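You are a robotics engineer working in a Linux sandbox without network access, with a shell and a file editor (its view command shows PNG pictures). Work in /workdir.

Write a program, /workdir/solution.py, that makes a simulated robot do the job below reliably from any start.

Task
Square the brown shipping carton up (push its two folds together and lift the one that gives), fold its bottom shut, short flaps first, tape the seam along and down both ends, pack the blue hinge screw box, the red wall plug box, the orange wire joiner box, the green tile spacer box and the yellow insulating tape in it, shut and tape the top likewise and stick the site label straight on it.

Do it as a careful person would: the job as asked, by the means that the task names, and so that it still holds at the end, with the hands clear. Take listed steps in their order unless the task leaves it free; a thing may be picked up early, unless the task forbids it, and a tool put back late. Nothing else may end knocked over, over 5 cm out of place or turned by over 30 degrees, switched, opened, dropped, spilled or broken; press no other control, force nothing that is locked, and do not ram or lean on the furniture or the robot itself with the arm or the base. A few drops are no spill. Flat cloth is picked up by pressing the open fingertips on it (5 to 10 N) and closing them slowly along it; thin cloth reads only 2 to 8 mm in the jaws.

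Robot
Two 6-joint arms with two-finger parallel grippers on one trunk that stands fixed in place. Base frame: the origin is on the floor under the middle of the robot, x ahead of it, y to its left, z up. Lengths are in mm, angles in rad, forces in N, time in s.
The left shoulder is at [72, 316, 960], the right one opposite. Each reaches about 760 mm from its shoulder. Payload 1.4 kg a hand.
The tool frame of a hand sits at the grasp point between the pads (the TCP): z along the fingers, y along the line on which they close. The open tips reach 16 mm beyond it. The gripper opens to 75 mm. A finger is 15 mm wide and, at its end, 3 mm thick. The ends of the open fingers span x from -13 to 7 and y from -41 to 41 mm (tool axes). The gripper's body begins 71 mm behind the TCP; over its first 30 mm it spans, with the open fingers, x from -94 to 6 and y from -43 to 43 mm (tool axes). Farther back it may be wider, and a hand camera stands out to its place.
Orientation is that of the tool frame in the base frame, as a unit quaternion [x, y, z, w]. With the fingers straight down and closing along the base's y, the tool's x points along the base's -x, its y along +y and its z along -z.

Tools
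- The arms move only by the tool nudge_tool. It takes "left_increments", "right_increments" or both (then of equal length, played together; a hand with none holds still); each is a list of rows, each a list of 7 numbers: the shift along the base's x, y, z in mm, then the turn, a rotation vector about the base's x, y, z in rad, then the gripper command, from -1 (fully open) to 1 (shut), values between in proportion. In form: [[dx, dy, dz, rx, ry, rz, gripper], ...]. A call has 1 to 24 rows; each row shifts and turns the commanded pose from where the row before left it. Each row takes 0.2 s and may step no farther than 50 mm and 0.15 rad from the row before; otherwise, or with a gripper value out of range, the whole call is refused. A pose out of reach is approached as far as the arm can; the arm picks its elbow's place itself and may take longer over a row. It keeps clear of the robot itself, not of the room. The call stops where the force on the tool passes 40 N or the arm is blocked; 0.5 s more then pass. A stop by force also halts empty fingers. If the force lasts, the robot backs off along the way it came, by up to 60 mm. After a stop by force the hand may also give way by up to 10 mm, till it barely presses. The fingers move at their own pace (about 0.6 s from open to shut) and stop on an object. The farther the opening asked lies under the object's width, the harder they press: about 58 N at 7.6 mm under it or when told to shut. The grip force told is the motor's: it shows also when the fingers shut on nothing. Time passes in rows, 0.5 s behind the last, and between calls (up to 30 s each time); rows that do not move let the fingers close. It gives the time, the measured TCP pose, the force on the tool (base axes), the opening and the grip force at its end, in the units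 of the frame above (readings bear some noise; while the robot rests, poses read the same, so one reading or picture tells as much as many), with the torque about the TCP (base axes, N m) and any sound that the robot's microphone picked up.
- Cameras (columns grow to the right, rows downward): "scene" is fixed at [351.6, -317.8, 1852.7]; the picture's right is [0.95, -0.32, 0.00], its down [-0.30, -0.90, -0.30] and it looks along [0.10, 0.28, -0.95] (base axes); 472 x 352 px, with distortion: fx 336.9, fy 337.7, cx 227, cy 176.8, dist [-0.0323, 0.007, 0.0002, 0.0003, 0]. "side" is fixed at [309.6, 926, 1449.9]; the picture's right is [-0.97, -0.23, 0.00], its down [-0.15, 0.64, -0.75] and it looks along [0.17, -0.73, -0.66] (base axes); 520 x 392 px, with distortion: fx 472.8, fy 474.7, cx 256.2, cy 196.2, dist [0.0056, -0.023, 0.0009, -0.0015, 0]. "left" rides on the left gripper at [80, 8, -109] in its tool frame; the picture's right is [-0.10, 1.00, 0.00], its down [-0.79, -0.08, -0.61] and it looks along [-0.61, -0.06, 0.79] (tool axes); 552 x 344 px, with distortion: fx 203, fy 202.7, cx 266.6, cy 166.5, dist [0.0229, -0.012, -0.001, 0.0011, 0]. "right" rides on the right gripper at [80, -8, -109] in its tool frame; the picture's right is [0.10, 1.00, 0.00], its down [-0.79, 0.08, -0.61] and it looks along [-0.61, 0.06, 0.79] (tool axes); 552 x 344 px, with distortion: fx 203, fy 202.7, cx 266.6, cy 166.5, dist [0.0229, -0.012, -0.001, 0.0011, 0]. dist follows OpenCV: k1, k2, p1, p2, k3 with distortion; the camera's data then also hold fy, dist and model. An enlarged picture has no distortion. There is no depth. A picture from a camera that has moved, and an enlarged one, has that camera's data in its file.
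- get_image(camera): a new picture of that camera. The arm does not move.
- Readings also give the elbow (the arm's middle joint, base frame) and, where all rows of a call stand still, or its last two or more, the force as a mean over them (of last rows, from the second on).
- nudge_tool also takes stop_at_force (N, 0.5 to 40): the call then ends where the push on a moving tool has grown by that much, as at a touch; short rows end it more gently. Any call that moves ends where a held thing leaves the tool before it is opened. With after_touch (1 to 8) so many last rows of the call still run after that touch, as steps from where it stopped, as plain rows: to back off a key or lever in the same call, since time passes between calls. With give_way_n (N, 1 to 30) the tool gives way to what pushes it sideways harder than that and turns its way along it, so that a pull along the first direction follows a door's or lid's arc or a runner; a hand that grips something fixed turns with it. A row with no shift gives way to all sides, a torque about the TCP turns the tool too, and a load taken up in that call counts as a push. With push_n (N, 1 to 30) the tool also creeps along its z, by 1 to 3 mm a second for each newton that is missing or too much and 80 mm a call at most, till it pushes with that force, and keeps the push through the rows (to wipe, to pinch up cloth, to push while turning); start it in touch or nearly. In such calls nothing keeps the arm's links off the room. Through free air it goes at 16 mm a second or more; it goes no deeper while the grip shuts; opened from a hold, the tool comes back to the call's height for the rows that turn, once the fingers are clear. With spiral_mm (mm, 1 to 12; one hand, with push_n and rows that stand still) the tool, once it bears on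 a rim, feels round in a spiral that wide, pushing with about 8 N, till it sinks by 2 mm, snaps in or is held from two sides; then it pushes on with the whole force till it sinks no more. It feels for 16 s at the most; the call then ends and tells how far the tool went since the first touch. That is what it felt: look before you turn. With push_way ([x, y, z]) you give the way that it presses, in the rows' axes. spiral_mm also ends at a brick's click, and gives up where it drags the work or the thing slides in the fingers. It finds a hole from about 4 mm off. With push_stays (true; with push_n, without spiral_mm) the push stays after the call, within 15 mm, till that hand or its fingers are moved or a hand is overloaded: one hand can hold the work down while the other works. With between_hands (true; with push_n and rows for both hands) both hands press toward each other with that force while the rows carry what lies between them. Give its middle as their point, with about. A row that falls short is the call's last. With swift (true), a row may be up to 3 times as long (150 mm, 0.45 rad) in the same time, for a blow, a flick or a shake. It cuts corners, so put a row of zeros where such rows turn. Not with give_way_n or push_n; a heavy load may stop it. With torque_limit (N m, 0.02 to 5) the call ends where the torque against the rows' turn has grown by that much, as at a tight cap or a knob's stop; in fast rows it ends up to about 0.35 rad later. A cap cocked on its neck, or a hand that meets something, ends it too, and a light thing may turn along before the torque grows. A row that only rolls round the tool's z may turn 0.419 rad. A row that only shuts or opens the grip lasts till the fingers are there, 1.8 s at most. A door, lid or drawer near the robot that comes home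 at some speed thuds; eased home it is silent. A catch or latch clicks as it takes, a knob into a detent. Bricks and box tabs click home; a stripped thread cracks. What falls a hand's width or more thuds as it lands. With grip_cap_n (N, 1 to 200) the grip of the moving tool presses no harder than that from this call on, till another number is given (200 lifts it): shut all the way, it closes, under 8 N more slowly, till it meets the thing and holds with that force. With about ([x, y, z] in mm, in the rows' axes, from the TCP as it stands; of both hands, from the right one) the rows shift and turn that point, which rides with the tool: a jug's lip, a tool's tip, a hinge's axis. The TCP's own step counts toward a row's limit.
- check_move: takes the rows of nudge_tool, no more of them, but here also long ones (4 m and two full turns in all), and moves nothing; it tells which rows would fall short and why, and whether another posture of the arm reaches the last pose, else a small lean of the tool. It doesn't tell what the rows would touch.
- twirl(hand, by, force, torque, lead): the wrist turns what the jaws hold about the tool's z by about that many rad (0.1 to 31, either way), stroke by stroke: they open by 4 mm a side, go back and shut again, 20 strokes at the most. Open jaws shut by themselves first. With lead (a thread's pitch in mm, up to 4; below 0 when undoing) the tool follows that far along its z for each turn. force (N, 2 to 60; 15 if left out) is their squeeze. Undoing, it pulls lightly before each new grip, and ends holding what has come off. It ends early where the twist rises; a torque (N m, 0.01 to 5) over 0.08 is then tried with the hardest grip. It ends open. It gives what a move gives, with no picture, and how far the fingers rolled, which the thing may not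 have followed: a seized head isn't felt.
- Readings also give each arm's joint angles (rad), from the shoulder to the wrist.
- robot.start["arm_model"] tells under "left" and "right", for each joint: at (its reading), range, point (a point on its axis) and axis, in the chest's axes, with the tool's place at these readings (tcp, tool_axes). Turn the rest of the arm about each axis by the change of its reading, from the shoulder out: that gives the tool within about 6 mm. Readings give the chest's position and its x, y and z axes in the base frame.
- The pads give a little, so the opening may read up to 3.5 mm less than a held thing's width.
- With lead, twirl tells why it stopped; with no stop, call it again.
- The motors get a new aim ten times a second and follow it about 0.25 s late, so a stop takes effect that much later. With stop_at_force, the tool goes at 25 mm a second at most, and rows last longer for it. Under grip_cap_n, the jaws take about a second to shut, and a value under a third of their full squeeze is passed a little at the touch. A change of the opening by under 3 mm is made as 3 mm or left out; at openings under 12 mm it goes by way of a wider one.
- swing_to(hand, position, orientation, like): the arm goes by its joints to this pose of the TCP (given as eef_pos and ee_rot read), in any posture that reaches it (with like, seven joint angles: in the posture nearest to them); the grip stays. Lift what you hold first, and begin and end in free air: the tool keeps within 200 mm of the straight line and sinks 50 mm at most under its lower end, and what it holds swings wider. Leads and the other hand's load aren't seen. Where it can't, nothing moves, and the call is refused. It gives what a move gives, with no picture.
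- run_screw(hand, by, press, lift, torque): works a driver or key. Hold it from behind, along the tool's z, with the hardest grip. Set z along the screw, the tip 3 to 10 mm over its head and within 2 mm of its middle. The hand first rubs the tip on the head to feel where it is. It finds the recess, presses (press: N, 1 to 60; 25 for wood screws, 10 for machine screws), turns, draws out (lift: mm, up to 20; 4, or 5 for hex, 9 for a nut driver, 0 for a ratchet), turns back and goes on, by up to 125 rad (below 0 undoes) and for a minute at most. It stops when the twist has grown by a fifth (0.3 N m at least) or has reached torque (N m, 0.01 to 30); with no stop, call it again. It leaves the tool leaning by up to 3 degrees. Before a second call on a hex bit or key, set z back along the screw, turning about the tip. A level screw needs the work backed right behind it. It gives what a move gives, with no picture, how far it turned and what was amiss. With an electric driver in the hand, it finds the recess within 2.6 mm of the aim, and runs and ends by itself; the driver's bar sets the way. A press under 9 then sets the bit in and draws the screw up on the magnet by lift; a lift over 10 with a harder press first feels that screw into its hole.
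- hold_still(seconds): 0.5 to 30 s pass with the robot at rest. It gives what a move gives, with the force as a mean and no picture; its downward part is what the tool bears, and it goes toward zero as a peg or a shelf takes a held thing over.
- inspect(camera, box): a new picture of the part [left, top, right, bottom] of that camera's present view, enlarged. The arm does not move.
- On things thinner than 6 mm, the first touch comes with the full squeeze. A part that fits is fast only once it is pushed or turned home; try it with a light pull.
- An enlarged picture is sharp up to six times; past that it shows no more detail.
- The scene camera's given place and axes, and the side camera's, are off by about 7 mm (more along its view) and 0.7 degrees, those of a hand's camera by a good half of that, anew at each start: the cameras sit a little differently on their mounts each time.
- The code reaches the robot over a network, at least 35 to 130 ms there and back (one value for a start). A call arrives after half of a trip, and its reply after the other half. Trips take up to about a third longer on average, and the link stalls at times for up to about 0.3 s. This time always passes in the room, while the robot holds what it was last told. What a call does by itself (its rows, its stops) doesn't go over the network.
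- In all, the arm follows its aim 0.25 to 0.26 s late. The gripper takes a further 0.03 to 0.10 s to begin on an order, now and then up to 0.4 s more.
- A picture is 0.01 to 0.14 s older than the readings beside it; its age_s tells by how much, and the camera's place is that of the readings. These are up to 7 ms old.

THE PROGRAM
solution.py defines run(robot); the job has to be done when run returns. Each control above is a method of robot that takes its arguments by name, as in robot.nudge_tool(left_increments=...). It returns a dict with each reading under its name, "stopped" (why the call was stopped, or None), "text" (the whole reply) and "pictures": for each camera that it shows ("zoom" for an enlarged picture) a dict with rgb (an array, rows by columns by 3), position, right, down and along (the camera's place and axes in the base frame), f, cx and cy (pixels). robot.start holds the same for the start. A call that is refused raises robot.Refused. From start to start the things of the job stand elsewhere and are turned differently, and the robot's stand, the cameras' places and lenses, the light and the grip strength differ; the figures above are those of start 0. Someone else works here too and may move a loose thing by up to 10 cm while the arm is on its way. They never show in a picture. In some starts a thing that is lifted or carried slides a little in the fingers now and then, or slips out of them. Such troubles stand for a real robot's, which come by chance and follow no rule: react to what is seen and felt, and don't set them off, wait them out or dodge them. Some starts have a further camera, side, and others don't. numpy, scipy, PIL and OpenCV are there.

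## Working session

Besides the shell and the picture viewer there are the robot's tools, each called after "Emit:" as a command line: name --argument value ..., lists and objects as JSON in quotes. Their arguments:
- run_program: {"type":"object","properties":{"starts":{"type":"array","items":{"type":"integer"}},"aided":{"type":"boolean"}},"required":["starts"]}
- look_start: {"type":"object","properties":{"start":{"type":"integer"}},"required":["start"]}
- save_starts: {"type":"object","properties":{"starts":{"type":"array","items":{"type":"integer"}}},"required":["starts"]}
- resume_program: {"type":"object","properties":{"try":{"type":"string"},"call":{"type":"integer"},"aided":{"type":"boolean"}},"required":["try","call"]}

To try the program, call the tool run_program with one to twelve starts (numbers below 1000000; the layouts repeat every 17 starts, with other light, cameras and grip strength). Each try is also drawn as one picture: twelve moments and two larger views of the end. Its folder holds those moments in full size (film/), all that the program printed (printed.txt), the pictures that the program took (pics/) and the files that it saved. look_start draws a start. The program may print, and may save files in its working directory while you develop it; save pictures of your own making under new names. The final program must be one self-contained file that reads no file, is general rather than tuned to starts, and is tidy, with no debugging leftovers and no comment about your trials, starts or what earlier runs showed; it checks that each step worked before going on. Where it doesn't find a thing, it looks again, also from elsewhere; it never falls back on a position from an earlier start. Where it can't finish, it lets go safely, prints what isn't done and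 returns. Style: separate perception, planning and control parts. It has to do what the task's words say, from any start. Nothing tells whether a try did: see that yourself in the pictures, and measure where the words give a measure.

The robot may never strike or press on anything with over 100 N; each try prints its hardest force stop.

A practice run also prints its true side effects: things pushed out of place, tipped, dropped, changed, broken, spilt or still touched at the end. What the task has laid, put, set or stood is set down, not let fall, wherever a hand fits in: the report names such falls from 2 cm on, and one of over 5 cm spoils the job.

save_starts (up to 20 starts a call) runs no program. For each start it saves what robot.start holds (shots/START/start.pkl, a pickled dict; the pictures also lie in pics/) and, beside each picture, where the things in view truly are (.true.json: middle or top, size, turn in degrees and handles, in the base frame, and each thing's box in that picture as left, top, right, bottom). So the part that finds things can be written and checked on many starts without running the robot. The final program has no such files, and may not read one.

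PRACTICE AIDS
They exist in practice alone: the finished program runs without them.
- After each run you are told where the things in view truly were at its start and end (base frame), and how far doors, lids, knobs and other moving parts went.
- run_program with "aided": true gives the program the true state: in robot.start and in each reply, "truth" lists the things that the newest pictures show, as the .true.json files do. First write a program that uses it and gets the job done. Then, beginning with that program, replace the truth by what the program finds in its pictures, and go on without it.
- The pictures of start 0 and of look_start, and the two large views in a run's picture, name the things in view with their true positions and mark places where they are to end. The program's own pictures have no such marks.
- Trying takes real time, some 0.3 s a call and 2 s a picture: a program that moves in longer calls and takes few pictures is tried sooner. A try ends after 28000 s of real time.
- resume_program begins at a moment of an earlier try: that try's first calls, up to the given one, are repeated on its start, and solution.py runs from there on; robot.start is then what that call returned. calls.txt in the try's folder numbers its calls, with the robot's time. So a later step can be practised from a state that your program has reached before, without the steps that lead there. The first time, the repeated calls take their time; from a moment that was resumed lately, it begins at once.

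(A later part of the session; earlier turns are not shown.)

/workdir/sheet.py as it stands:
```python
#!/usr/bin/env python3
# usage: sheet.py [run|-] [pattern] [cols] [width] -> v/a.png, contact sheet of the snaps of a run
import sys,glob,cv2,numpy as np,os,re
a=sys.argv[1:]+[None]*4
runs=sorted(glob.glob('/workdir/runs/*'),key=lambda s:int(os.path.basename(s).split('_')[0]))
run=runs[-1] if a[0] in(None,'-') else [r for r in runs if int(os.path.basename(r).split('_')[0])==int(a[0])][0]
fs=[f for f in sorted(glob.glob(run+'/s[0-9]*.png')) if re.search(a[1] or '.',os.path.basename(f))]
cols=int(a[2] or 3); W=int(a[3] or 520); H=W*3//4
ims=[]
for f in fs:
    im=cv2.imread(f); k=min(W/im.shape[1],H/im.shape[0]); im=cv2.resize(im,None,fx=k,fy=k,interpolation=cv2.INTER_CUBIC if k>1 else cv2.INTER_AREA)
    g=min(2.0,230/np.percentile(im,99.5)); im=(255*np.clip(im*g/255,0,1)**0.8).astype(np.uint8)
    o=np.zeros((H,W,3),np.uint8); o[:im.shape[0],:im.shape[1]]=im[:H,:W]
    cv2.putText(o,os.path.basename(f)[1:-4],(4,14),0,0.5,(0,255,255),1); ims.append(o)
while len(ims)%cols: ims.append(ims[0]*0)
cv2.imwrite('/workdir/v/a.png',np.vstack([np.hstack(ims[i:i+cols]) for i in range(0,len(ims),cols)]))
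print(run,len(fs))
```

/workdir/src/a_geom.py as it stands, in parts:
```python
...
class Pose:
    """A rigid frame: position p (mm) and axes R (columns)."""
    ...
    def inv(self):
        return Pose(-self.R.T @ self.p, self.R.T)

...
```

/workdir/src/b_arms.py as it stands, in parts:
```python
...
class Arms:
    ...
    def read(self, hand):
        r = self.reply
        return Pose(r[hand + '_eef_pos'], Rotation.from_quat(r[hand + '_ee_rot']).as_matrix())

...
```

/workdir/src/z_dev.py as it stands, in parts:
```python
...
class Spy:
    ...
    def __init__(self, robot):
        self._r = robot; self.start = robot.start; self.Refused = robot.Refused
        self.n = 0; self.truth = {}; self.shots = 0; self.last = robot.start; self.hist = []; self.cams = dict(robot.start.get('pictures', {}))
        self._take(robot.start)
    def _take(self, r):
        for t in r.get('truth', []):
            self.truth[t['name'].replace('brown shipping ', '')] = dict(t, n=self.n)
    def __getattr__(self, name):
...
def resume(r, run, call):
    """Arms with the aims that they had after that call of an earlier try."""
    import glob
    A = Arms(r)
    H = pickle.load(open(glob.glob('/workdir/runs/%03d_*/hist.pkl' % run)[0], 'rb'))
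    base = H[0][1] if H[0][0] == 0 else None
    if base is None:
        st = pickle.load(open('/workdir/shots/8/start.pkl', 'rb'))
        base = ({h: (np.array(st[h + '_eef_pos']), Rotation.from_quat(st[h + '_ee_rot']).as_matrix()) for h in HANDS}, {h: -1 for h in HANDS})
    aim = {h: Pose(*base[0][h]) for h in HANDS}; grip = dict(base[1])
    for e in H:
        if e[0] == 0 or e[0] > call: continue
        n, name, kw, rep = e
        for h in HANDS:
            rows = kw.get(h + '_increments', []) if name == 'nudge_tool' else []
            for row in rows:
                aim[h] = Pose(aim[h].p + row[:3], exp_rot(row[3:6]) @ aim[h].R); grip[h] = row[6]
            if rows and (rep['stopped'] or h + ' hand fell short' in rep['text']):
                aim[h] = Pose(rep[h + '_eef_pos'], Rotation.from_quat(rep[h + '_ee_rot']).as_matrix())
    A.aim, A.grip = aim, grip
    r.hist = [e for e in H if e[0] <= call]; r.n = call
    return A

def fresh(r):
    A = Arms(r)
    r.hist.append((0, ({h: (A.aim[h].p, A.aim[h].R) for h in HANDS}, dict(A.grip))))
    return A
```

```bash
cd /workdir; ./lg | cut -c1-200 | sed 's/ [a-z][a-z]f=[-0-9.]*//g; s/nudge L.* R /R /'; ./sheet.py - . 4 450
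```

```text
 #35 t50 R [437.3 -232.7 865.6] F[1.4 0. 0.5] w0.0
CARTON 45 carton [476.0, 6.0, 742.0] yaw -90.0 tilt 0 bw=130.9 lw=49.1 rw=49.1
 #36 t51 R [438.3 -253.9 833.8] F[-0.1 0.4 -0.4] w0.0
CARTON 30 carton [476.0, 6.0, 742.0] yaw -90.0 tilt 0 bw=133.2 rw=46.8
 #37 t52 R [438.8 -267.8 796.7] F[-1.7 0.1 2.1] w0.0
CARTON 15 carton [476.0, 6.0, 742.0] yaw -90.0 tilt 0 lw=46.8 rw=46.8
 #40 t54 R [434.6 -253.8 828.2] F[-0.8 -0.9 -0.1] w0.0
CARTON 30 carton [476.0, 6.0, 742.0] yaw -90.0 tilt 0 bw=133.2 rw=46.8
 #41 t55 R [434.9 -222.4 866.8] F[-0.3 -0.2 -0.1] w0.0
CARTON 50 carton [476.0, 6.0, 742.0] yaw -90.0 tilt 0 bw=128.2 lw=51.8 rw=51.8
 #42 t57 R [434.7 -180.7 894.5] F[2.3 -1.2 0.1] w0.0
CARTON 70 carton [476.0, 6.0, 742.0] yaw -90.0 tilt 0 bw=111.8 rw=68.2
 #43 t58 R [435. -130.9 904. ] F[-2.7 -0.6 -1.3] w0.0
CARTON 90 carton [476.0, 6.0, 742.0] yaw -90.0 tilt 0 bw=92.5 rw=87.5
 #44 t60 R [435.7 -76.9 899.7] F[-2.7 -2.3 1. ] w0.0
CARTON 110 carton [476.0, 6.0, 742.0] yaw -90.0 tilt 0 bw=71.4 rw=108.6
 #45 t61 R [434.9 -29.3 872.2] F[-4.5 -2.7 1.4] w0.0
CARTON 130 carton [476.0, 6.0, 742.0] yaw -90.0 tilt 0 bw=50 rw=130
 #46 t62 R [436. -16.2 863.7] F[-5.8 -6.6 4.2] w0.0
CARTON 140 carton [477.0, 8.0, 742.0] yaw -89.0 tilt 0 bw=45 rw=135
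 #48 t68 hold_ L [332.4 -18.7 757.3] F[-0.6 0.9 9.1] w0.0 R [436. -16.2 863.8] F[-2.4 -5.8 4.5] w0.0
CARTON carton [477.0, 8.0, 742.0] yaw -89.0 tilt 0 bw=45 rw=135
 #49 t69 R [436. -38.7 875.3] F[1.5 0. -0.2] w0.0
CARTON 125 carton [477.0, 8.0, 742.0] yaw -89.0 tilt 0 bw=53.5 rw=126.5
 #50 t70 R [437. -75.9 894. ] F[3.8 0.1 0.7] w0.0
CARTON 110 carton [477.0, 8.0, 742.0] yaw -89.0 tilt 0 bw=70.1 rw=109.9
 #51 t72 R [436.3 -129.2 903. ] F[2. 0.1 -1. ] w0.0
CARTON 90 carton [477.0, 8.0, 742.0] yaw -89.0 tilt 0 bw=87.9 rw=92.1
 #52 t74 R [437.9 -179.6 895.6] F[1.7 -0.3 0. ] w0.0
CARTON 70 carton [477.0, 8.0, 742.0] yaw -89.0 tilt 0 bw=89.4 lw=90.6 rw=90.6
 #53 t75 R [436.9 -224. 873.5] F[1.3 0.5 1.4] w0.0
CARTON 50 carton [477.0, 8.0, 742.0] yaw -89.0 tilt 0 bw=89.4 rw=90.6
 #54 t76 R [437.8 -255.6 834.1] F[-2.1 0.6 1.4] w0.0
CARTON 30 carton [477.0, 8.0, 742.0] yaw -89.0 tilt 0 bw=89.4 rw=90.6
/workdir/runs/009_start8 3
```

```bash
cd /workdir
cat > src/c_camera.py <<'E'


# ======================================================================================
# Perception: cameras
# ======================================================================================
TABLE_Z = 740.0


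class View:
    """A picture with the pinhole camera that took it."""

    def __init__(self, picture):
        self.rgb = np.ascontiguousarray(picture['rgb'])
        axes = np.column_stack([picture['right'], picture['down'], picture['along']])
        self.pose = Pose(picture['position'], Rotation.from_matrix(axes).as_matrix())
        self.K = np.array([[picture['f'], 0, picture['cx']], [0, picture.get('fy', picture['f']), picture['cy']], [0, 0, 1.]])
        self.dist = np.array(picture.get('dist', np.zeros(5)), float)
        self.size = self.rgb.shape[1::-1]

    def project(self, points):
        c = self.pose.inv() * np.asarray(points, float)
        depth = np.maximum(c[..., 2], 1e-3)
        x, y = np.clip(c[..., 0] / depth, -9, 9), np.clip(c[..., 1] / depth, -9, 9)
        k1, k2, p1, p2 = self.dist[:4]
        r2 = np.minimum(x * x + y * y, 2.8)
        g = 1 + k1 * r2 + k2 * r2 * r2
        u = x * g + 2 * p1 * x * y + p2 * (r2 + 2 * x * x)
        v = y * g + p1 * (r2 + 2 * y * y) + 2 * p2 * x * y
        return np.stack([self.K[0, 0] * u + self.K[0, 2], self.K[1, 1] * v + self.K[1, 2]], -1)

    def normalised(self, pixels):
        pixels = np.asarray(pixels, float)
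        return cv2.undistortPoints(pixels.reshape(-1, 1, 2), self.K, self.dist).reshape(pixels.shape)

    def rays(self, pixels):
        n = self.normalised(pixels)
        return np.concatenate([n, np.ones(n.shape[:-1] + (1,))], -1) @ self.pose.R.T

    def on_level(self, pixels, z):
        d = self.rays(pixels)
        return self.pose.p + d * ((z - self.pose.p[2]) / d[..., 2])[..., None]

    def inside(self, pixels, margin=0):
        return np.all((pixels >= margin) & (pixels <= np.array(self.size) - 1 - margin), -1)

    def sample(self, points, image=None):
        """Colours at a 2-D array of points in space."""
        uv = self.project(points).astype(np.float32)
        return cv2.remap(self.rgb if image is None else image, uv[..., 0], uv[..., 1], cv2.INTER_LINEAR)
E
cat > exp/offline.py <<'E'
import glob,pickle,json,sys,os
for f in sorted(glob.glob('/workdir/src/[a-y]_*.py')): exec(compile(open(f).read(),f,'exec'))
np.set_printoptions(precision=1,suppress=True,linewidth=200)
def start(s): return pickle.load(open(f'/workdir/shots/{s}/start.pkl','rb'))
def truth(s):
    T={}
    for f in glob.glob(f'/workdir/shots/{s}/pics/*.true.json'):
        for t in json.load(open(f))['things']: T[t['name'].replace('brown shipping ','')]=t
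    return T
def rundir(n): return glob.glob('/workdir/runs/%03d_*'%n)[0]
def bright(im): return (255*np.clip(im*min(2.5,230/np.percentile(im,99.5))/255,0,1)**0.8).astype(np.uint8)
def grid(ims,cols):
    ims=list(ims)
    while len(ims)%cols: ims.append(ims[0]*0)
    return np.vstack([np.hstack(ims[i:i+cols]) for i in range(0,len(ims),cols)])
def show(im,name='a'): cv2.imwrite(f'/workdir/v/{name}.png',im[...,::-1] if im.ndim==3 else im)
E
cat > exp/t_ortho.py <<'E'
exec(open('exp/offline.py').read())
ims=[]
for s in range(17):
    v=View(start(s)['pictures']['scene'])
    xs=np.arange(1100,100,-3.3);ys=np.arange(750,-800,-3.3)
    P=np.stack(np.broadcast_arrays(xs[:,None],ys[None,:],740.),-1)
    im=bright(v.sample(P))
    for x in range(200,1100,200): cv2.line(im,(0,int((1100-x)/3.3)),(999,int((1100-x)/3.3)),(0,255,255),1); cv2.putText(im,str(x),(0,int((1100-x)/3.3)),0,.35,(255,255,0))
    for y in (-600,-300,0,300,600): cv2.line(im,(int((750-y)/3.3),0),(int((750-y)/3.3),999),(0,255,255),1)
    cv2.putText(im,str(s),(30,20),0,0.7,(255,255,0),2); ims.append(im)
show(grid(ims,4))
E
python3 exp/t_ortho.py
```

```text
(no output)
```

View /workdir/v/a.png

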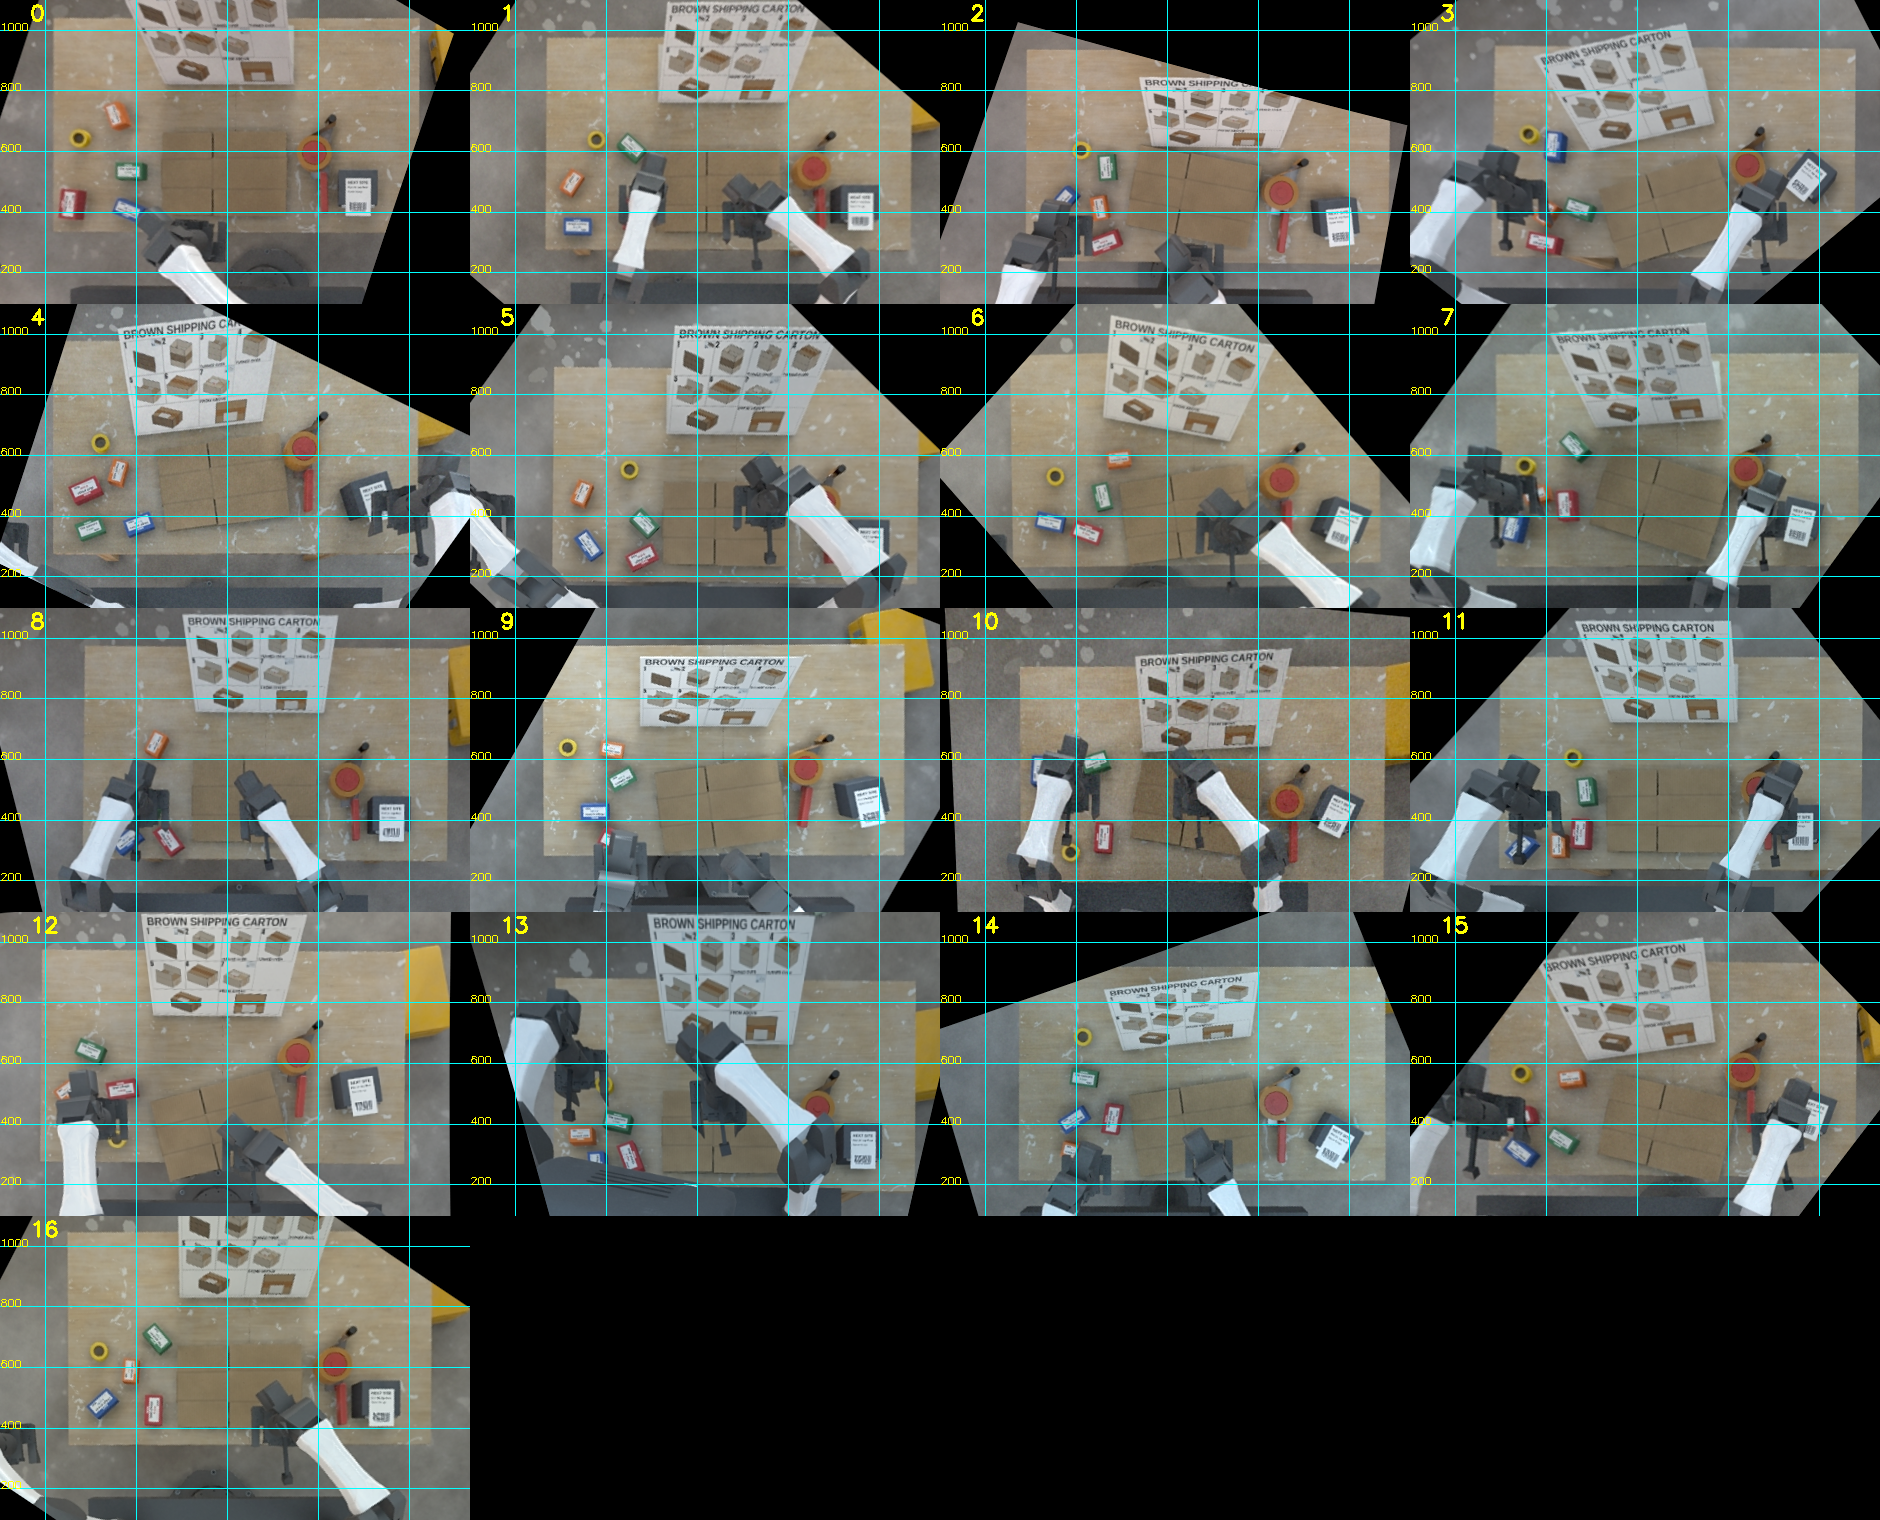

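```bash
cd /workdir && ls && wc -l src/*.py exp/*.py && cat src/a_geom.py src/b_arms.py src/c_camera.py
```

```text
__pycache__
exp
lg
mk.sh
pics
runs
sheet.py
shots
solution.py
src
start0
v
  162 src/a_geom.py
   80 src/b_arms.py
   49 src/c_camera.py
   95 src/z_dev.py
   13 exp/common.py
   32 exp/e1.py
   28 exp/e2.py
   17 exp/e3.py
   31 exp/e4.py
   13 exp/e5.py
   16 exp/offline.py
   23 exp/t_ik.py
   11 exp/t_ortho.py
   27 exp/t_stiff.py
  597 total
import math
import numpy as np
import cv2
from scipy.optimize import least_squares
from scipy.spatial.transform import Rotation

# ======================================================================================
# Geometry
# ======================================================================================
X, Y, Z = np.eye(3)
rad, deg = math.radians, math.degrees


def vec(*v):
    return np.array(v, float)


def unit(v):
    v = np.asarray(v, float)
    return v / max(np.linalg.norm(v), 1e-12)


def norm(v):
    return float(np.linalg.norm(v))


def wrap(a, period=2 * math.pi):
    return (a + period / 2) % period - period / 2


def rot(axis, angle):
    return cv2.Rodrigues(unit(axis) * angle)[0]


def exp_rot(rv):
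    return cv2.Rodrigues(np.array(rv, float))[0]


def log_rot(R):
    return Rotation.from_matrix(R).as_rotvec()


class Pose:
    """A rigid frame: position p (mm) and axes R (columns)."""

    def __init__(self, p=(0, 0, 0), R=None):
        self.p = np.array(p, float)
        self.R = np.eye(3) if R is None else np.array(R, float)

    def __mul__(self, other):
        if isinstance(other, Pose):
            return Pose(self.p + self.R @ other.p, self.R @ other.R)
        return np.asarray(other, float) @ self.R.T + self.p

    def inv(self):
        return Pose(-self.R.T @ self.p, self.R.T)

    def moved(self, d):
        return Pose(self.p + d, self.R)

    def turned(self, R, about):
        return Pose(about + R @ (self.p - about), R @ self.R)

    def blend(self, other, t):
        return Pose(self.p + t * (other.p - self.p), exp_rot(t * log_rot(other.R @ self.R.T)) @ self.R)

    def angle_to(self, other):
        return norm(log_rot(other.R @ self.R.T))

    @property
    def yaw(self):
        return math.atan2(self.R[1, 0], self.R[0, 0])


def flat_pose(x, y, z, yaw):
    return Pose((x, y, z), rot(Z, yaw))


def tool_axes(along, camera_side):
    """Tool axes with the fingers pointing `along` and the hand camera toward `camera_side`."""
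    z = unit(along)
    x = unit(np.asarray(camera_side, float) - z * np.dot(camera_side, z))
    return np.column_stack([x, np.cross(z, x), z])


# ======================================================================================
# Arm kinematics (six joints: yaw, three pitches, wrist yaw, roll)
# ======================================================================================
SIDE = {'left': 1.0, 'right': -1.0}
HANDS = ('left', 'right')
JOINT_LOW = vec(-2.58309, -1.53589, 0.03491, -1.53589, 0.03491, -2.05949)
JOINT_HIGH = vec(3.01942, 2.05949, 3.05433, 1.53589, 3.10669, 2.05949)
UPPER_ARM, FOREARM, FOREARM_BEND = 264.0, math.hypot(245, 60), math.atan2(60, 245)
WRIST_LINK, TCP_FROM_WRIST = 74.0, vec(44.0, 0, 166.3)
TOOL_AT_ZERO = np.array([[0., 0, 1], [0, 1, 0], [-1, 0, 0]])


def arm_base(hand):
    return vec(60, 300 * SIDE[hand], 960)


def arm_frames(hand, q):
    """Shoulder, elbow, wrist-pitch and wrist-centre points, and the tool pose, at joints q."""
    s = SIDE[hand]
    R = rot(Z, -s * q[0])
    shoulder = arm_base(hand) + R @ vec(20, 0, 0)
    R = R @ rot(Y, q[1])
    elbow = shoulder + R @ vec(0, 0, UPPER_ARM)
    R = R @ rot(Y, q[2] - math.pi / 2)
    pitch = elbow + R @ vec(245, 0, 60)
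    R = R @ rot(Y, q[3])
    wrist = pitch + R @ vec(WRIST_LINK, 0, 0)
    R = R @ rot(Z, s * (q[4] - math.pi / 2)) @ rot(X, -s * q[5]) @ TOOL_AT_ZERO
    return shoulder, elbow, pitch, wrist, Pose(wrist + R @ TCP_FROM_WRIST, R)


def solve_arm(hand, pose):
    """Joint angles for a tool pose, and the margin to the nearest joint end (negative: out of reach)."""
    s = SIDE[hand]
    w = pose.p - pose.R @ TCP_FROM_WRIST - arm_base(hand)
    yaw = math.atan2(w[1], w[0])
    cy, sy = math.cos(yaw), math.sin(yaw)
    M = np.array([[cy, sy, 0], [-sy, cy, 0], [0, 0, 1]]) @ pose.R @ TOOL_AT_ZERO.T
    swing = math.asin(max(-1.0, min(1.0, M[1, 0])))
    pitch = math.atan2(-M[2, 0], M[0, 0])
    roll = math.atan2(-M[1, 2], M[1, 1])
    r = math.hypot(w[0], w[1]) - 20 - WRIST_LINK * math.cos(pitch)
    h = w[2] + WRIST_LINK * math.sin(pitch)
    c = (r * r + h * h - UPPER_ARM ** 2 - FOREARM ** 2) / (2 * UPPER_ARM * FOREARM)
    bend = math.acos(max(-1.0, min(1.0, c)))
    shoulder = math.atan2(r, h) - math.atan2(FOREARM * math.sin(bend), UPPER_ARM + FOREARM * math.cos(bend))
    elbow = bend + FOREARM_BEND
    q = vec(-s * yaw, shoulder, elbow, wrap(pitch - shoulder - elbow + math.pi / 2), math.pi / 2 + s * swing, -s * roll)
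    margin = min(np.min(q - JOINT_LOW), np.min(JOINT_HIGH - q), bend - 0.12 if c < 1 else -0.12 - (c - 1))
    return q, float(margin)


JOINT_STIFFNESS = vec(80, 80, 80, 10, 10, 10)  # N m / rad


def joint_axes(hand, q):
    """A point on each joint's axis, and the axis."""
    s = SIDE[hand]
    shoulder, elbow, pitch, wrist, tool = arm_frames(hand, q)
    base = rot(Z, -s * q[0])
    across = base @ Y
    swing = s * (base @ rot(Y, q[1] + q[2] + q[3] - math.pi / 2) @ Z)
    points = np.array([arm_base(hand), shoulder, elbow, pitch, wrist, wrist])
    return points, np.array([-s * Z, across, across, across, swing, -s * tool.R[:, 2]])


def point_jacobian(hand, q, point):
    """Motion of a point on the tool (m) for each joint (rad), 3 x 6."""
    points, axes = joint_axes(hand, q)
    return np.cross(axes, point - points).T / 1000


def pressing(hand, pose, loads):
    """The aim that makes the soft arm rest at `pose` while it exerts the (force, point) loads."""
    q = solve_arm(hand, pose)[0]
    torque = sum(point_jacobian(hand, q, point).T @ np.asarray(force, float) for force, point in loads)
    return arm_frames(hand, q + torque / JOINT_STIFFNESS)[4]


# ======================================================================================
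# Control: moving the arms
# ======================================================================================
OPEN, SHUT = -1.0, 1.0


def opening(mm):
    """Gripper command for an opening in mm."""
    return float(np.clip(1 - 2 * mm / 75.0, -1, 1))


class Arms:
    """Keeps track of the commanded poses and turns paths of poses into calls of nudge_tool."""

    def __init__(self, robot):
        self.robot = robot
        self.reply = robot.start
        self.aim = {h: self.read(h) for h in HANDS}
        self.grip = {h: opening(self.width(h)) for h in HANDS}

    def read(self, hand):
        r = self.reply
        return Pose(r[hand + '_eef_pos'], Rotation.from_quat(r[hand + '_ee_rot']).as_matrix())

    def width(self, hand):
        return self.reply[hand + '_grip_width']

    def force(self, hand):
        return np.array(self.reply.get(hand + '_mean force', self.reply[hand + '_wrist_force']), float)

    def joints(self, hand):
        return np.delete(np.array(self.reply[hand + '_joint angles'], float), 2)

    def rest(self, seconds=0.5):
        self.reply = self.robot.hold_still(seconds=seconds)

    def play(self, paths, grips=None, **options):
        """Play one pose per row for each hand in `paths`; returns why it stopped, or None."""
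        count = len(next(iter(paths.values())))
        for first in range(0, count, 24):
            rows = {}
            for hand, path in paths.items():
                rows[hand + '_increments'] = []
                for i in range(first, min(first + 24, count)):
                    if grips and hand in grips:
                        self.grip[hand] = grips[hand][i]
                    step = np.r_[path[i].p - self.aim[hand].p, log_rot(path[i].R @ self.aim[hand].R.T), self.grip[hand]]
                    rows[hand + '_increments'].append([round(float(v), 5) for v in step])
                    self.aim[hand] = path[i]
            self.reply = self.robot.nudge_tool(**rows, **options)
            short = [h for h in paths if h + ' hand fell short' in self.reply['text']]
            if self.reply['stopped'] or short:
                for hand in paths if self.reply['stopped'] else short:
                    self.aim[hand] = self.read(hand)
                return self.reply['stopped'] or 'fell short'
        return None

    def move(self, left=None, right=None, step=30.0, turn=0.13, **options):
        """Go through poses on straight lines; with both hands, their poses are reached together."""
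        goals = {h: g if isinstance(g, list) else [g] for h, g in (('left', left), ('right', right)) if g is not None}
        legs = max(len(g) for g in goals.values())
        paths = {h: [] for h in goals}
        at = {h: self.aim[h] for h in goals}
        for k in range(legs):
            to = {h: g[min(k, len(g) - 1)] for h, g in goals.items()}
            n = max(max(norm(to[h].p - at[h].p) / step, at[h].angle_to(to[h]) / turn) for h in goals)
            n = max(1, math.ceil(n - 1e-6))
            for h in goals:
                paths[h] += [at[h].blend(to[h], (i + 1) / n) for i in range(n)]
            at = to
        return self.play(paths, **options)

    def go(self, hand, goal, **options):
        return self.move(**{hand: goal}, **options)

    def set_grip(self, rows=1, cap=None, **grips):
        options = {} if cap is None else {'grip_cap_n': cap}
        return self.play({h: [self.aim[h]] * rows for h in grips}, {h: [g] * rows for h, g in grips.items()}, **options)


# ======================================================================================
# Perception: cameras
# ======================================================================================
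TABLE_Z = 740.0


class View:
    """A picture with the pinhole camera that took it."""

    def __init__(self, picture):
        self.rgb = np.ascontiguousarray(picture['rgb'])
        axes = np.column_stack([picture['right'], picture['down'], picture['along']])
        self.pose = Pose(picture['position'], Rotation.from_matrix(axes).as_matrix())
        self.K = np.array([[picture['f'], 0, picture['cx']], [0, picture.get('fy', picture['f']), picture['cy']], [0, 0, 1.]])
        self.dist = np.array(picture.get('dist', np.zeros(5)), float)
        self.size = self.rgb.shape[1::-1]

    def project(self, points):
        c = self.pose.inv() * np.asarray(points, float)
        depth = np.maximum(c[..., 2], 1e-3)
        x, y = np.clip(c[..., 0] / depth, -9, 9), np.clip(c[..., 1] / depth, -9, 9)
        k1, k2, p1, p2 = self.dist[:4]
        r2 = np.minimum(x * x + y * y, 2.8)
        g = 1 + k1 * r2 + k2 * r2 * r2
        u = x * g + 2 * p1 * x * y + p2 * (r2 + 2 * x * x)
        v = y * g + p1 * (r2 + 2 * y * y) + 2 * p2 * x * y
        return np.stack([self.K[0, 0] * u + self.K[0, 2], self.K[1, 1] * v + self.K[1, 2]], -1)

    def normalised(self, pixels):
        pixels = np.asarray(pixels, float)
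        return cv2.undistortPoints(pixels.reshape(-1, 1, 2), self.K, self.dist).reshape(pixels.shape)

    def rays(self, pixels):
        n = self.normalised(pixels)
        return np.concatenate([n, np.ones(n.shape[:-1] + (1,))], -1) @ self.pose.R.T

    def on_level(self, pixels, z):
        d = self.rays(pixels)
        return self.pose.p + d * ((z - self.pose.p[2]) / d[..., 2])[..., None]

    def inside(self, pixels, margin=0):
        return np.all((pixels >= margin) & (pixels <= np.array(self.size) - 1 - margin), -1)

    def sample(self, points, image=None):
        """Colours at a 2-D array of points in space."""
        uv = self.project(points).astype(np.float32)
        return cv2.remap(self.rgb if image is None else image, uv[..., 0], uv[..., 1], cv2.INTER_LINEAR)
```

```bash
cd /workdir && cat src/z_dev.py exp/common.py exp/offline.py exp/e4.py exp/e5.py mk.sh lg sheet.py; ls runs
```

```text
# ---- development helpers (never part of the final program) ----
import json, pickle, traceback
np.set_printoptions(precision=1, suppress=True, linewidth=200)
_LOG = open('log.txt', 'w')
def log(*a):
    print(*a, file=_LOG); _LOG.flush()

class Spy:
    """Wraps the robot, logging each call and keeping the newest truth."""
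    def __init__(self, robot):
        self._r = robot; self.start = robot.start; self.Refused = robot.Refused
        self.n = 0; self.truth = {}; self.shots = 0; self.last = robot.start; self.hist = []; self.cams = dict(robot.start.get('pictures', {}))
        self._take(robot.start)
    def _take(self, r):
        for t in r.get('truth', []):
            self.truth[t['name'].replace('brown shipping ', '')] = dict(t, n=self.n)
    def __getattr__(self, name):
        f = getattr(self._r, name)
        def call(**kw):
            r = f(**kw); self.n += 1; self._take(r)
            self.hist.append((self.n, name, kw, {k: v for k, v in r.items() if k != 'pictures'}))
            if 'left_eef_pos' in r:
                self.last = r
                extra = [l for l in r['text'].split('\n') if not l.startswith(('left_', 'right_', 'chest', 'time_s')) and 'joints allow' not in l]
                s = ''
                for h in ('left', 'right'):
                    s += ' %s %s F%s w%.1f' % (h[0].upper(), np.array(r[h + '_eef_pos']), np.array(r.get(h + '_mean force', r[h + '_wrist_force'])), r[h + '_grip_width'])
                log('  #%d t%.0f %s%s' % (self.n, r['time_s'], name[:5], s), *extra)
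            return r
        return call
    def cam(self, name):
        if name not in self.cams: self.cams[name] = self.get_image(camera=name)['pictures'][name]
        return self.cams[name]
    def dump(self):
        pickle.dump(self.hist, open('hist.pkl', 'wb'))
    def carton(self, tag=''):
        s = []
        for k, t in sorted(self.truth.items()):
            if t['n'] != self.n: continue
            if k == 'carton': s.insert(0, 'carton %s yaw %s tilt %s' % (t['centre'], t['yaw'], t['tilt']))
            elif 'now' in t: s.append('%s=%g' % (''.join(w[0] for w in k.split()[1:]), t['now']))
        log('CARTON', tag, ' '.join(s))
    def snap(self, name, cam='scene', at=None, size=500):
        """Picture of a camera; with `at`, enlarged round that point to show `size` mm."""
        if at is None:
            p = self.get_image(camera=cam)['pictures'][cam]
        else:
            c = self.cam(cam); h, w = c['rgb'].shape[:2]
            d = np.array(at, float) - c['position']; z = d @ c['along']
            u = c['cx'] + c['f'] * (d @ c['right']) / z; v = c['cy'] + c['f'] * (d @ c['down']) / z
            a = min(c['f'] * size / z / 2, w / 2 - 1); b = a * h / w
            u = np.clip(u, a, w - a); v = np.clip(v, b, h - b)
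            p = self.inspect(camera=cam, box=[int(u - a), int(v - b), int(u + a), int(v + b)])['pictures']['zoom']
        self.shots += 1
        cv2.imwrite('s%03d_%s_%s.png' % (self.shots, name, cam), p['rgb'][..., ::-1])
        pickle.dump((p, {k: v for k, v in self.last.items() if k != 'pictures'}, dict(self.truth)), open('s%03d_%s_%s.pkl' % (self.shots, name, cam), 'wb'))
        return p

def dev_run(robot, body):
    spy = Spy(robot)
    try:
        body(spy)
    except Exception:
        log(traceback.format_exc()); print(traceback.format_exc()[-600:])
    spy.dump()

def resume(r, run, call):
    """Arms with the aims that they had after that call of an earlier try."""
    import glob
    A = Arms(r)
    H = pickle.load(open(glob.glob('/workdir/runs/%03d_*/hist.pkl' % run)[0], 'rb'))
    base = H[0][1] if H[0][0] == 0 else None
    if base is None:
        st = pickle.load(open('/workdir/shots/8/start.pkl', 'rb'))
        base = ({h: (np.array(st[h + '_eef_pos']), Rotation.from_quat(st[h + '_ee_rot']).as_matrix()) for h in HANDS}, {h: -1 for h in HANDS})
    aim = {h: Pose(*base[0][h]) for h in HANDS}; grip = dict(base[1])
    for e in H:
        if e[0] == 0 or e[0] > call: continue
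        n, name, kw, rep = e
        for h in HANDS:
            rows = kw.get(h + '_increments', []) if name == 'nudge_tool' else []
            for row in rows:
                aim[h] = Pose(aim[h].p + row[:3], exp_rot(row[3:6]) @ aim[h].R); grip[h] = row[6]
            if rows and (rep['stopped'] or h + ' hand fell short' in rep['text']):
                aim[h] = Pose(rep[h + '_eef_pos'], Rotation.from_quat(rep[h + '_ee_rot']).as_matrix())
    A.aim, A.grip = aim, grip
    r.hist = [e for e in H if e[0] <= call]; r.n = call
    return A

def fresh(r):
    A = Arms(r)
    r.hist.append((0, ({h: (A.aim[h].p, A.aim[h].R) for h in HANDS}, dict(A.grip))))
    return A
TIP=vec(-2,0,16)
def tip_pose(p,along,cam=-X):
    R=tool_axes(along,cam); return Pose(np.array(p,float)-R@TIP,R)
def tp(h,p,along,F=(0,0,0),cam=-X):
    P=tip_pose(p,along,cam); return pressing(h,P,[(F,P*TIP)])
def settle(A,h,goal,n=3,tol=0.7):
    for i in range(n):
        m=A.read(h); e=goal.p-m.p
        if norm(e)<tol: break
        A.go(h,A.aim[h].moved(e))
def touch_z(A,h,p,along,cam=-X,F=2.5):
    A.go(h,tp(h,p,along,(0,0,-F),cam),step=4)
    return (A.read(h)*TIP)
import glob,pickle,json,sys,os
for f in sorted(glob.glob('/workdir/src/[a-y]_*.py')): exec(compile(open(f).read(),f,'exec'))
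np.set_printoptions(precision=1,suppress=True,linewidth=200)
def start(s): return pickle.load(open(f'/workdir/shots/{s}/start.pkl','rb'))
def truth(s):
    T={}
    for f in glob.glob(f'/workdir/shots/{s}/pics/*.true.json'):
        for t in json.load(open(f))['things']: T[t['name'].replace('brown shipping ','')]=t
    return T
def rundir(n): return glob.glob('/workdir/runs/%03d_*'%n)[0]
def bright(im): return (255*np.clip(im*min(2.5,230/np.percentile(im,99.5))/255,0,1)**0.8).astype(np.uint8)
def grid(ims,cols):
    ims=list(ims)
    while len(ims)%cols: ims.append(ims[0]*0)
    return np.vstack([np.hstack(ims[i:i+cols]) for i in range(0,len(ims),cols)])
def show(im,name='a'): cv2.imwrite(f'/workdir/v/{name}.png',im[...,::-1] if im.ndim==3 else im)
def body(r):
    A=Arms(r)
    A.set_grip(right=SHUT,left=SHUT)
    aL=(1,0,-1.1); cL=Y; aR=(0.1,0.2,-1)
    A.move(right=[tip_pose((470,-220,850),aR),tip_pose((470,-220,765),aR)],left=[tip_pose((328,-25,850),aL,cL),tip_pose((326,-25,765),aL,cL)])
    touch_z(A,'right',(470,-220,753),aR,F=6)
    t=touch_z(A,'left',(326,-25,740),aL,cL); log('table',t)
    r.snap('a','left')
    z=t[2]+5.5
    g=tip_pose((324,-25,z),aL,cL); A.go('left',g); settle(A,'left',g)
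    r.snap('b','left')
    A.go('left',A.aim['left'].moved(vec(24,0,0)),step=4)
    r.snap('c','left'); r.carton()
    t=A.read('left')*TIP; log(t)
    A.go('left',tp('left',(t[0],t[1],742),aL,(1,0,-8),cL),step=5)
    r.snap('d','left'); r.carton()
    A.move(right=[tip_pose((470,-220,790),aR),tip_pose((440,-300,790),aR),tip_pose((440,-300,750),aR)])
    A.go('right',tp('right',(440,-298,740),aR,(0,0,-1)),step=5)
    A.go('right',tp('right',(440,-290,741),aR,(0,3,0)),step=5)
    r.carton()
    for a in (8,15,25,40,55,70,90,105,120):
        f=a/90
        A.move(right=tp('right',(440,-120-155*np.cos(rad(a))-6*np.sin(rad(a)),738+155*np.sin(rad(a))),(0.1,0.2+0.5*f,-1),(0,2,1)),step=12)
        r.carton(a)
        if a in (25,90,120): r.snap('e','side',(470,-80,780),700)
    for a in (105,90,75,60):
        f=a/90
        A.move(right=tp('right',(440,-120-155*np.cos(rad(a))-6*np.sin(rad(a)),738+155*np.sin(rad(a))),(0.1,0.2+0.5*f,-1),(0,0,0)),step=12)
        r.carton(a)
    A.rest(5); r.carton()
    r.snap('f','side',(470,-80,780),700)
def body(r):
    A=resume(r,7,34)
    def arc(a,F=(0,0,0),R=155):
        f=min(a,100)/90
        A.move(right=tp('right',(440,-114-R*np.cos(rad(a))-6*np.sin(rad(a)),738+R*np.sin(rad(a))),(0.1,0.2+0.5*f,-1),F),step=15)
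        r.carton(a)
    for a in (45,30,15): arc(a)
    r.snap('a','side',(470,-80,780),700)
    for a in (30,50,70,90,110,130,140): arc(a,(0,1,0))
    r.snap('b','side',(470,-80,780),700)
    A.rest(5); r.carton()
    for a in (125,110,90,70,50,30): arc(a)
    r.snap('c','side',(470,-80,780),700)
#!/bin/bash
# usage: mk.sh exp/file.py  -> solution.py = library + dev helpers + experiment
cd /workdir; cat src/[a-y]_*.py src/z_dev.py exp/common.py "$1" > solution.py
printf '\n\ndef run(robot):\n    dev_run(robot, body)\n' >> solution.py
python3 -m py_compile solution.py
#!/bin/bash
d=$(ls -d /workdir/runs/* | sort -V | tail -1); [ -n "$1" ] && [ "$1" != - ] && d=$(ls -d /workdir/runs/$(printf %03d $1)_*)
cat $d/log.txt | sed 's/  */ /g; s/\[ /[/g'
#!/usr/bin/env python3
# usage: sheet.py [run|-] [pattern] [cols] [width] -> v/a.png, contact sheet of the snaps of a run
import sys,glob,cv2,numpy as np,os,re
a=sys.argv[1:]+[None]*4
runs=sorted(glob.glob('/workdir/runs/*'),key=lambda s:int(os.path.basename(s).split('_')[0]))
run=runs[-1] if a[0] in(None,'-') else [r for r in runs if int(os.path.basename(r).split('_')[0])==int(a[0])][0]
fs=[f for f in sorted(glob.glob(run+'/s[0-9]*.png')) if re.search(a[1] or '.',os.path.basename(f))]
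cols=int(a[2] or 3); W=int(a[3] or 520); H=W*3//4
ims=[]
for f in fs:
    im=cv2.imread(f); k=min(W/im.shape[1],H/im.shape[0]); im=cv2.resize(im,None,fx=k,fy=k,interpolation=cv2.INTER_CUBIC if k>1 else cv2.INTER_AREA)
    g=min(2.0,230/np.percentile(im,99.5)); im=(255*np.clip(im*g/255,0,1)**0.8).astype(np.uint8)
    o=np.zeros((H,W,3),np.uint8); o[:im.shape[0],:im.shape[1]]=im[:H,:W]
    cv2.putText(o,os.path.basename(f)[1:-4],(4,14),0,0.5,(0,255,255),1); ims.append(o)
while len(ims)%cols: ims.append(ims[0]*0)
cv2.imwrite('/workdir/v/a.png',np.vstack([np.hstack(ims[i:i+cols]) for i in range(0,len(ims),cols)]))
print(run,len(fs))
002_start8
003_start8
004_start8
005_start8
006_start8
007_start8
008_start8
009_start8
```

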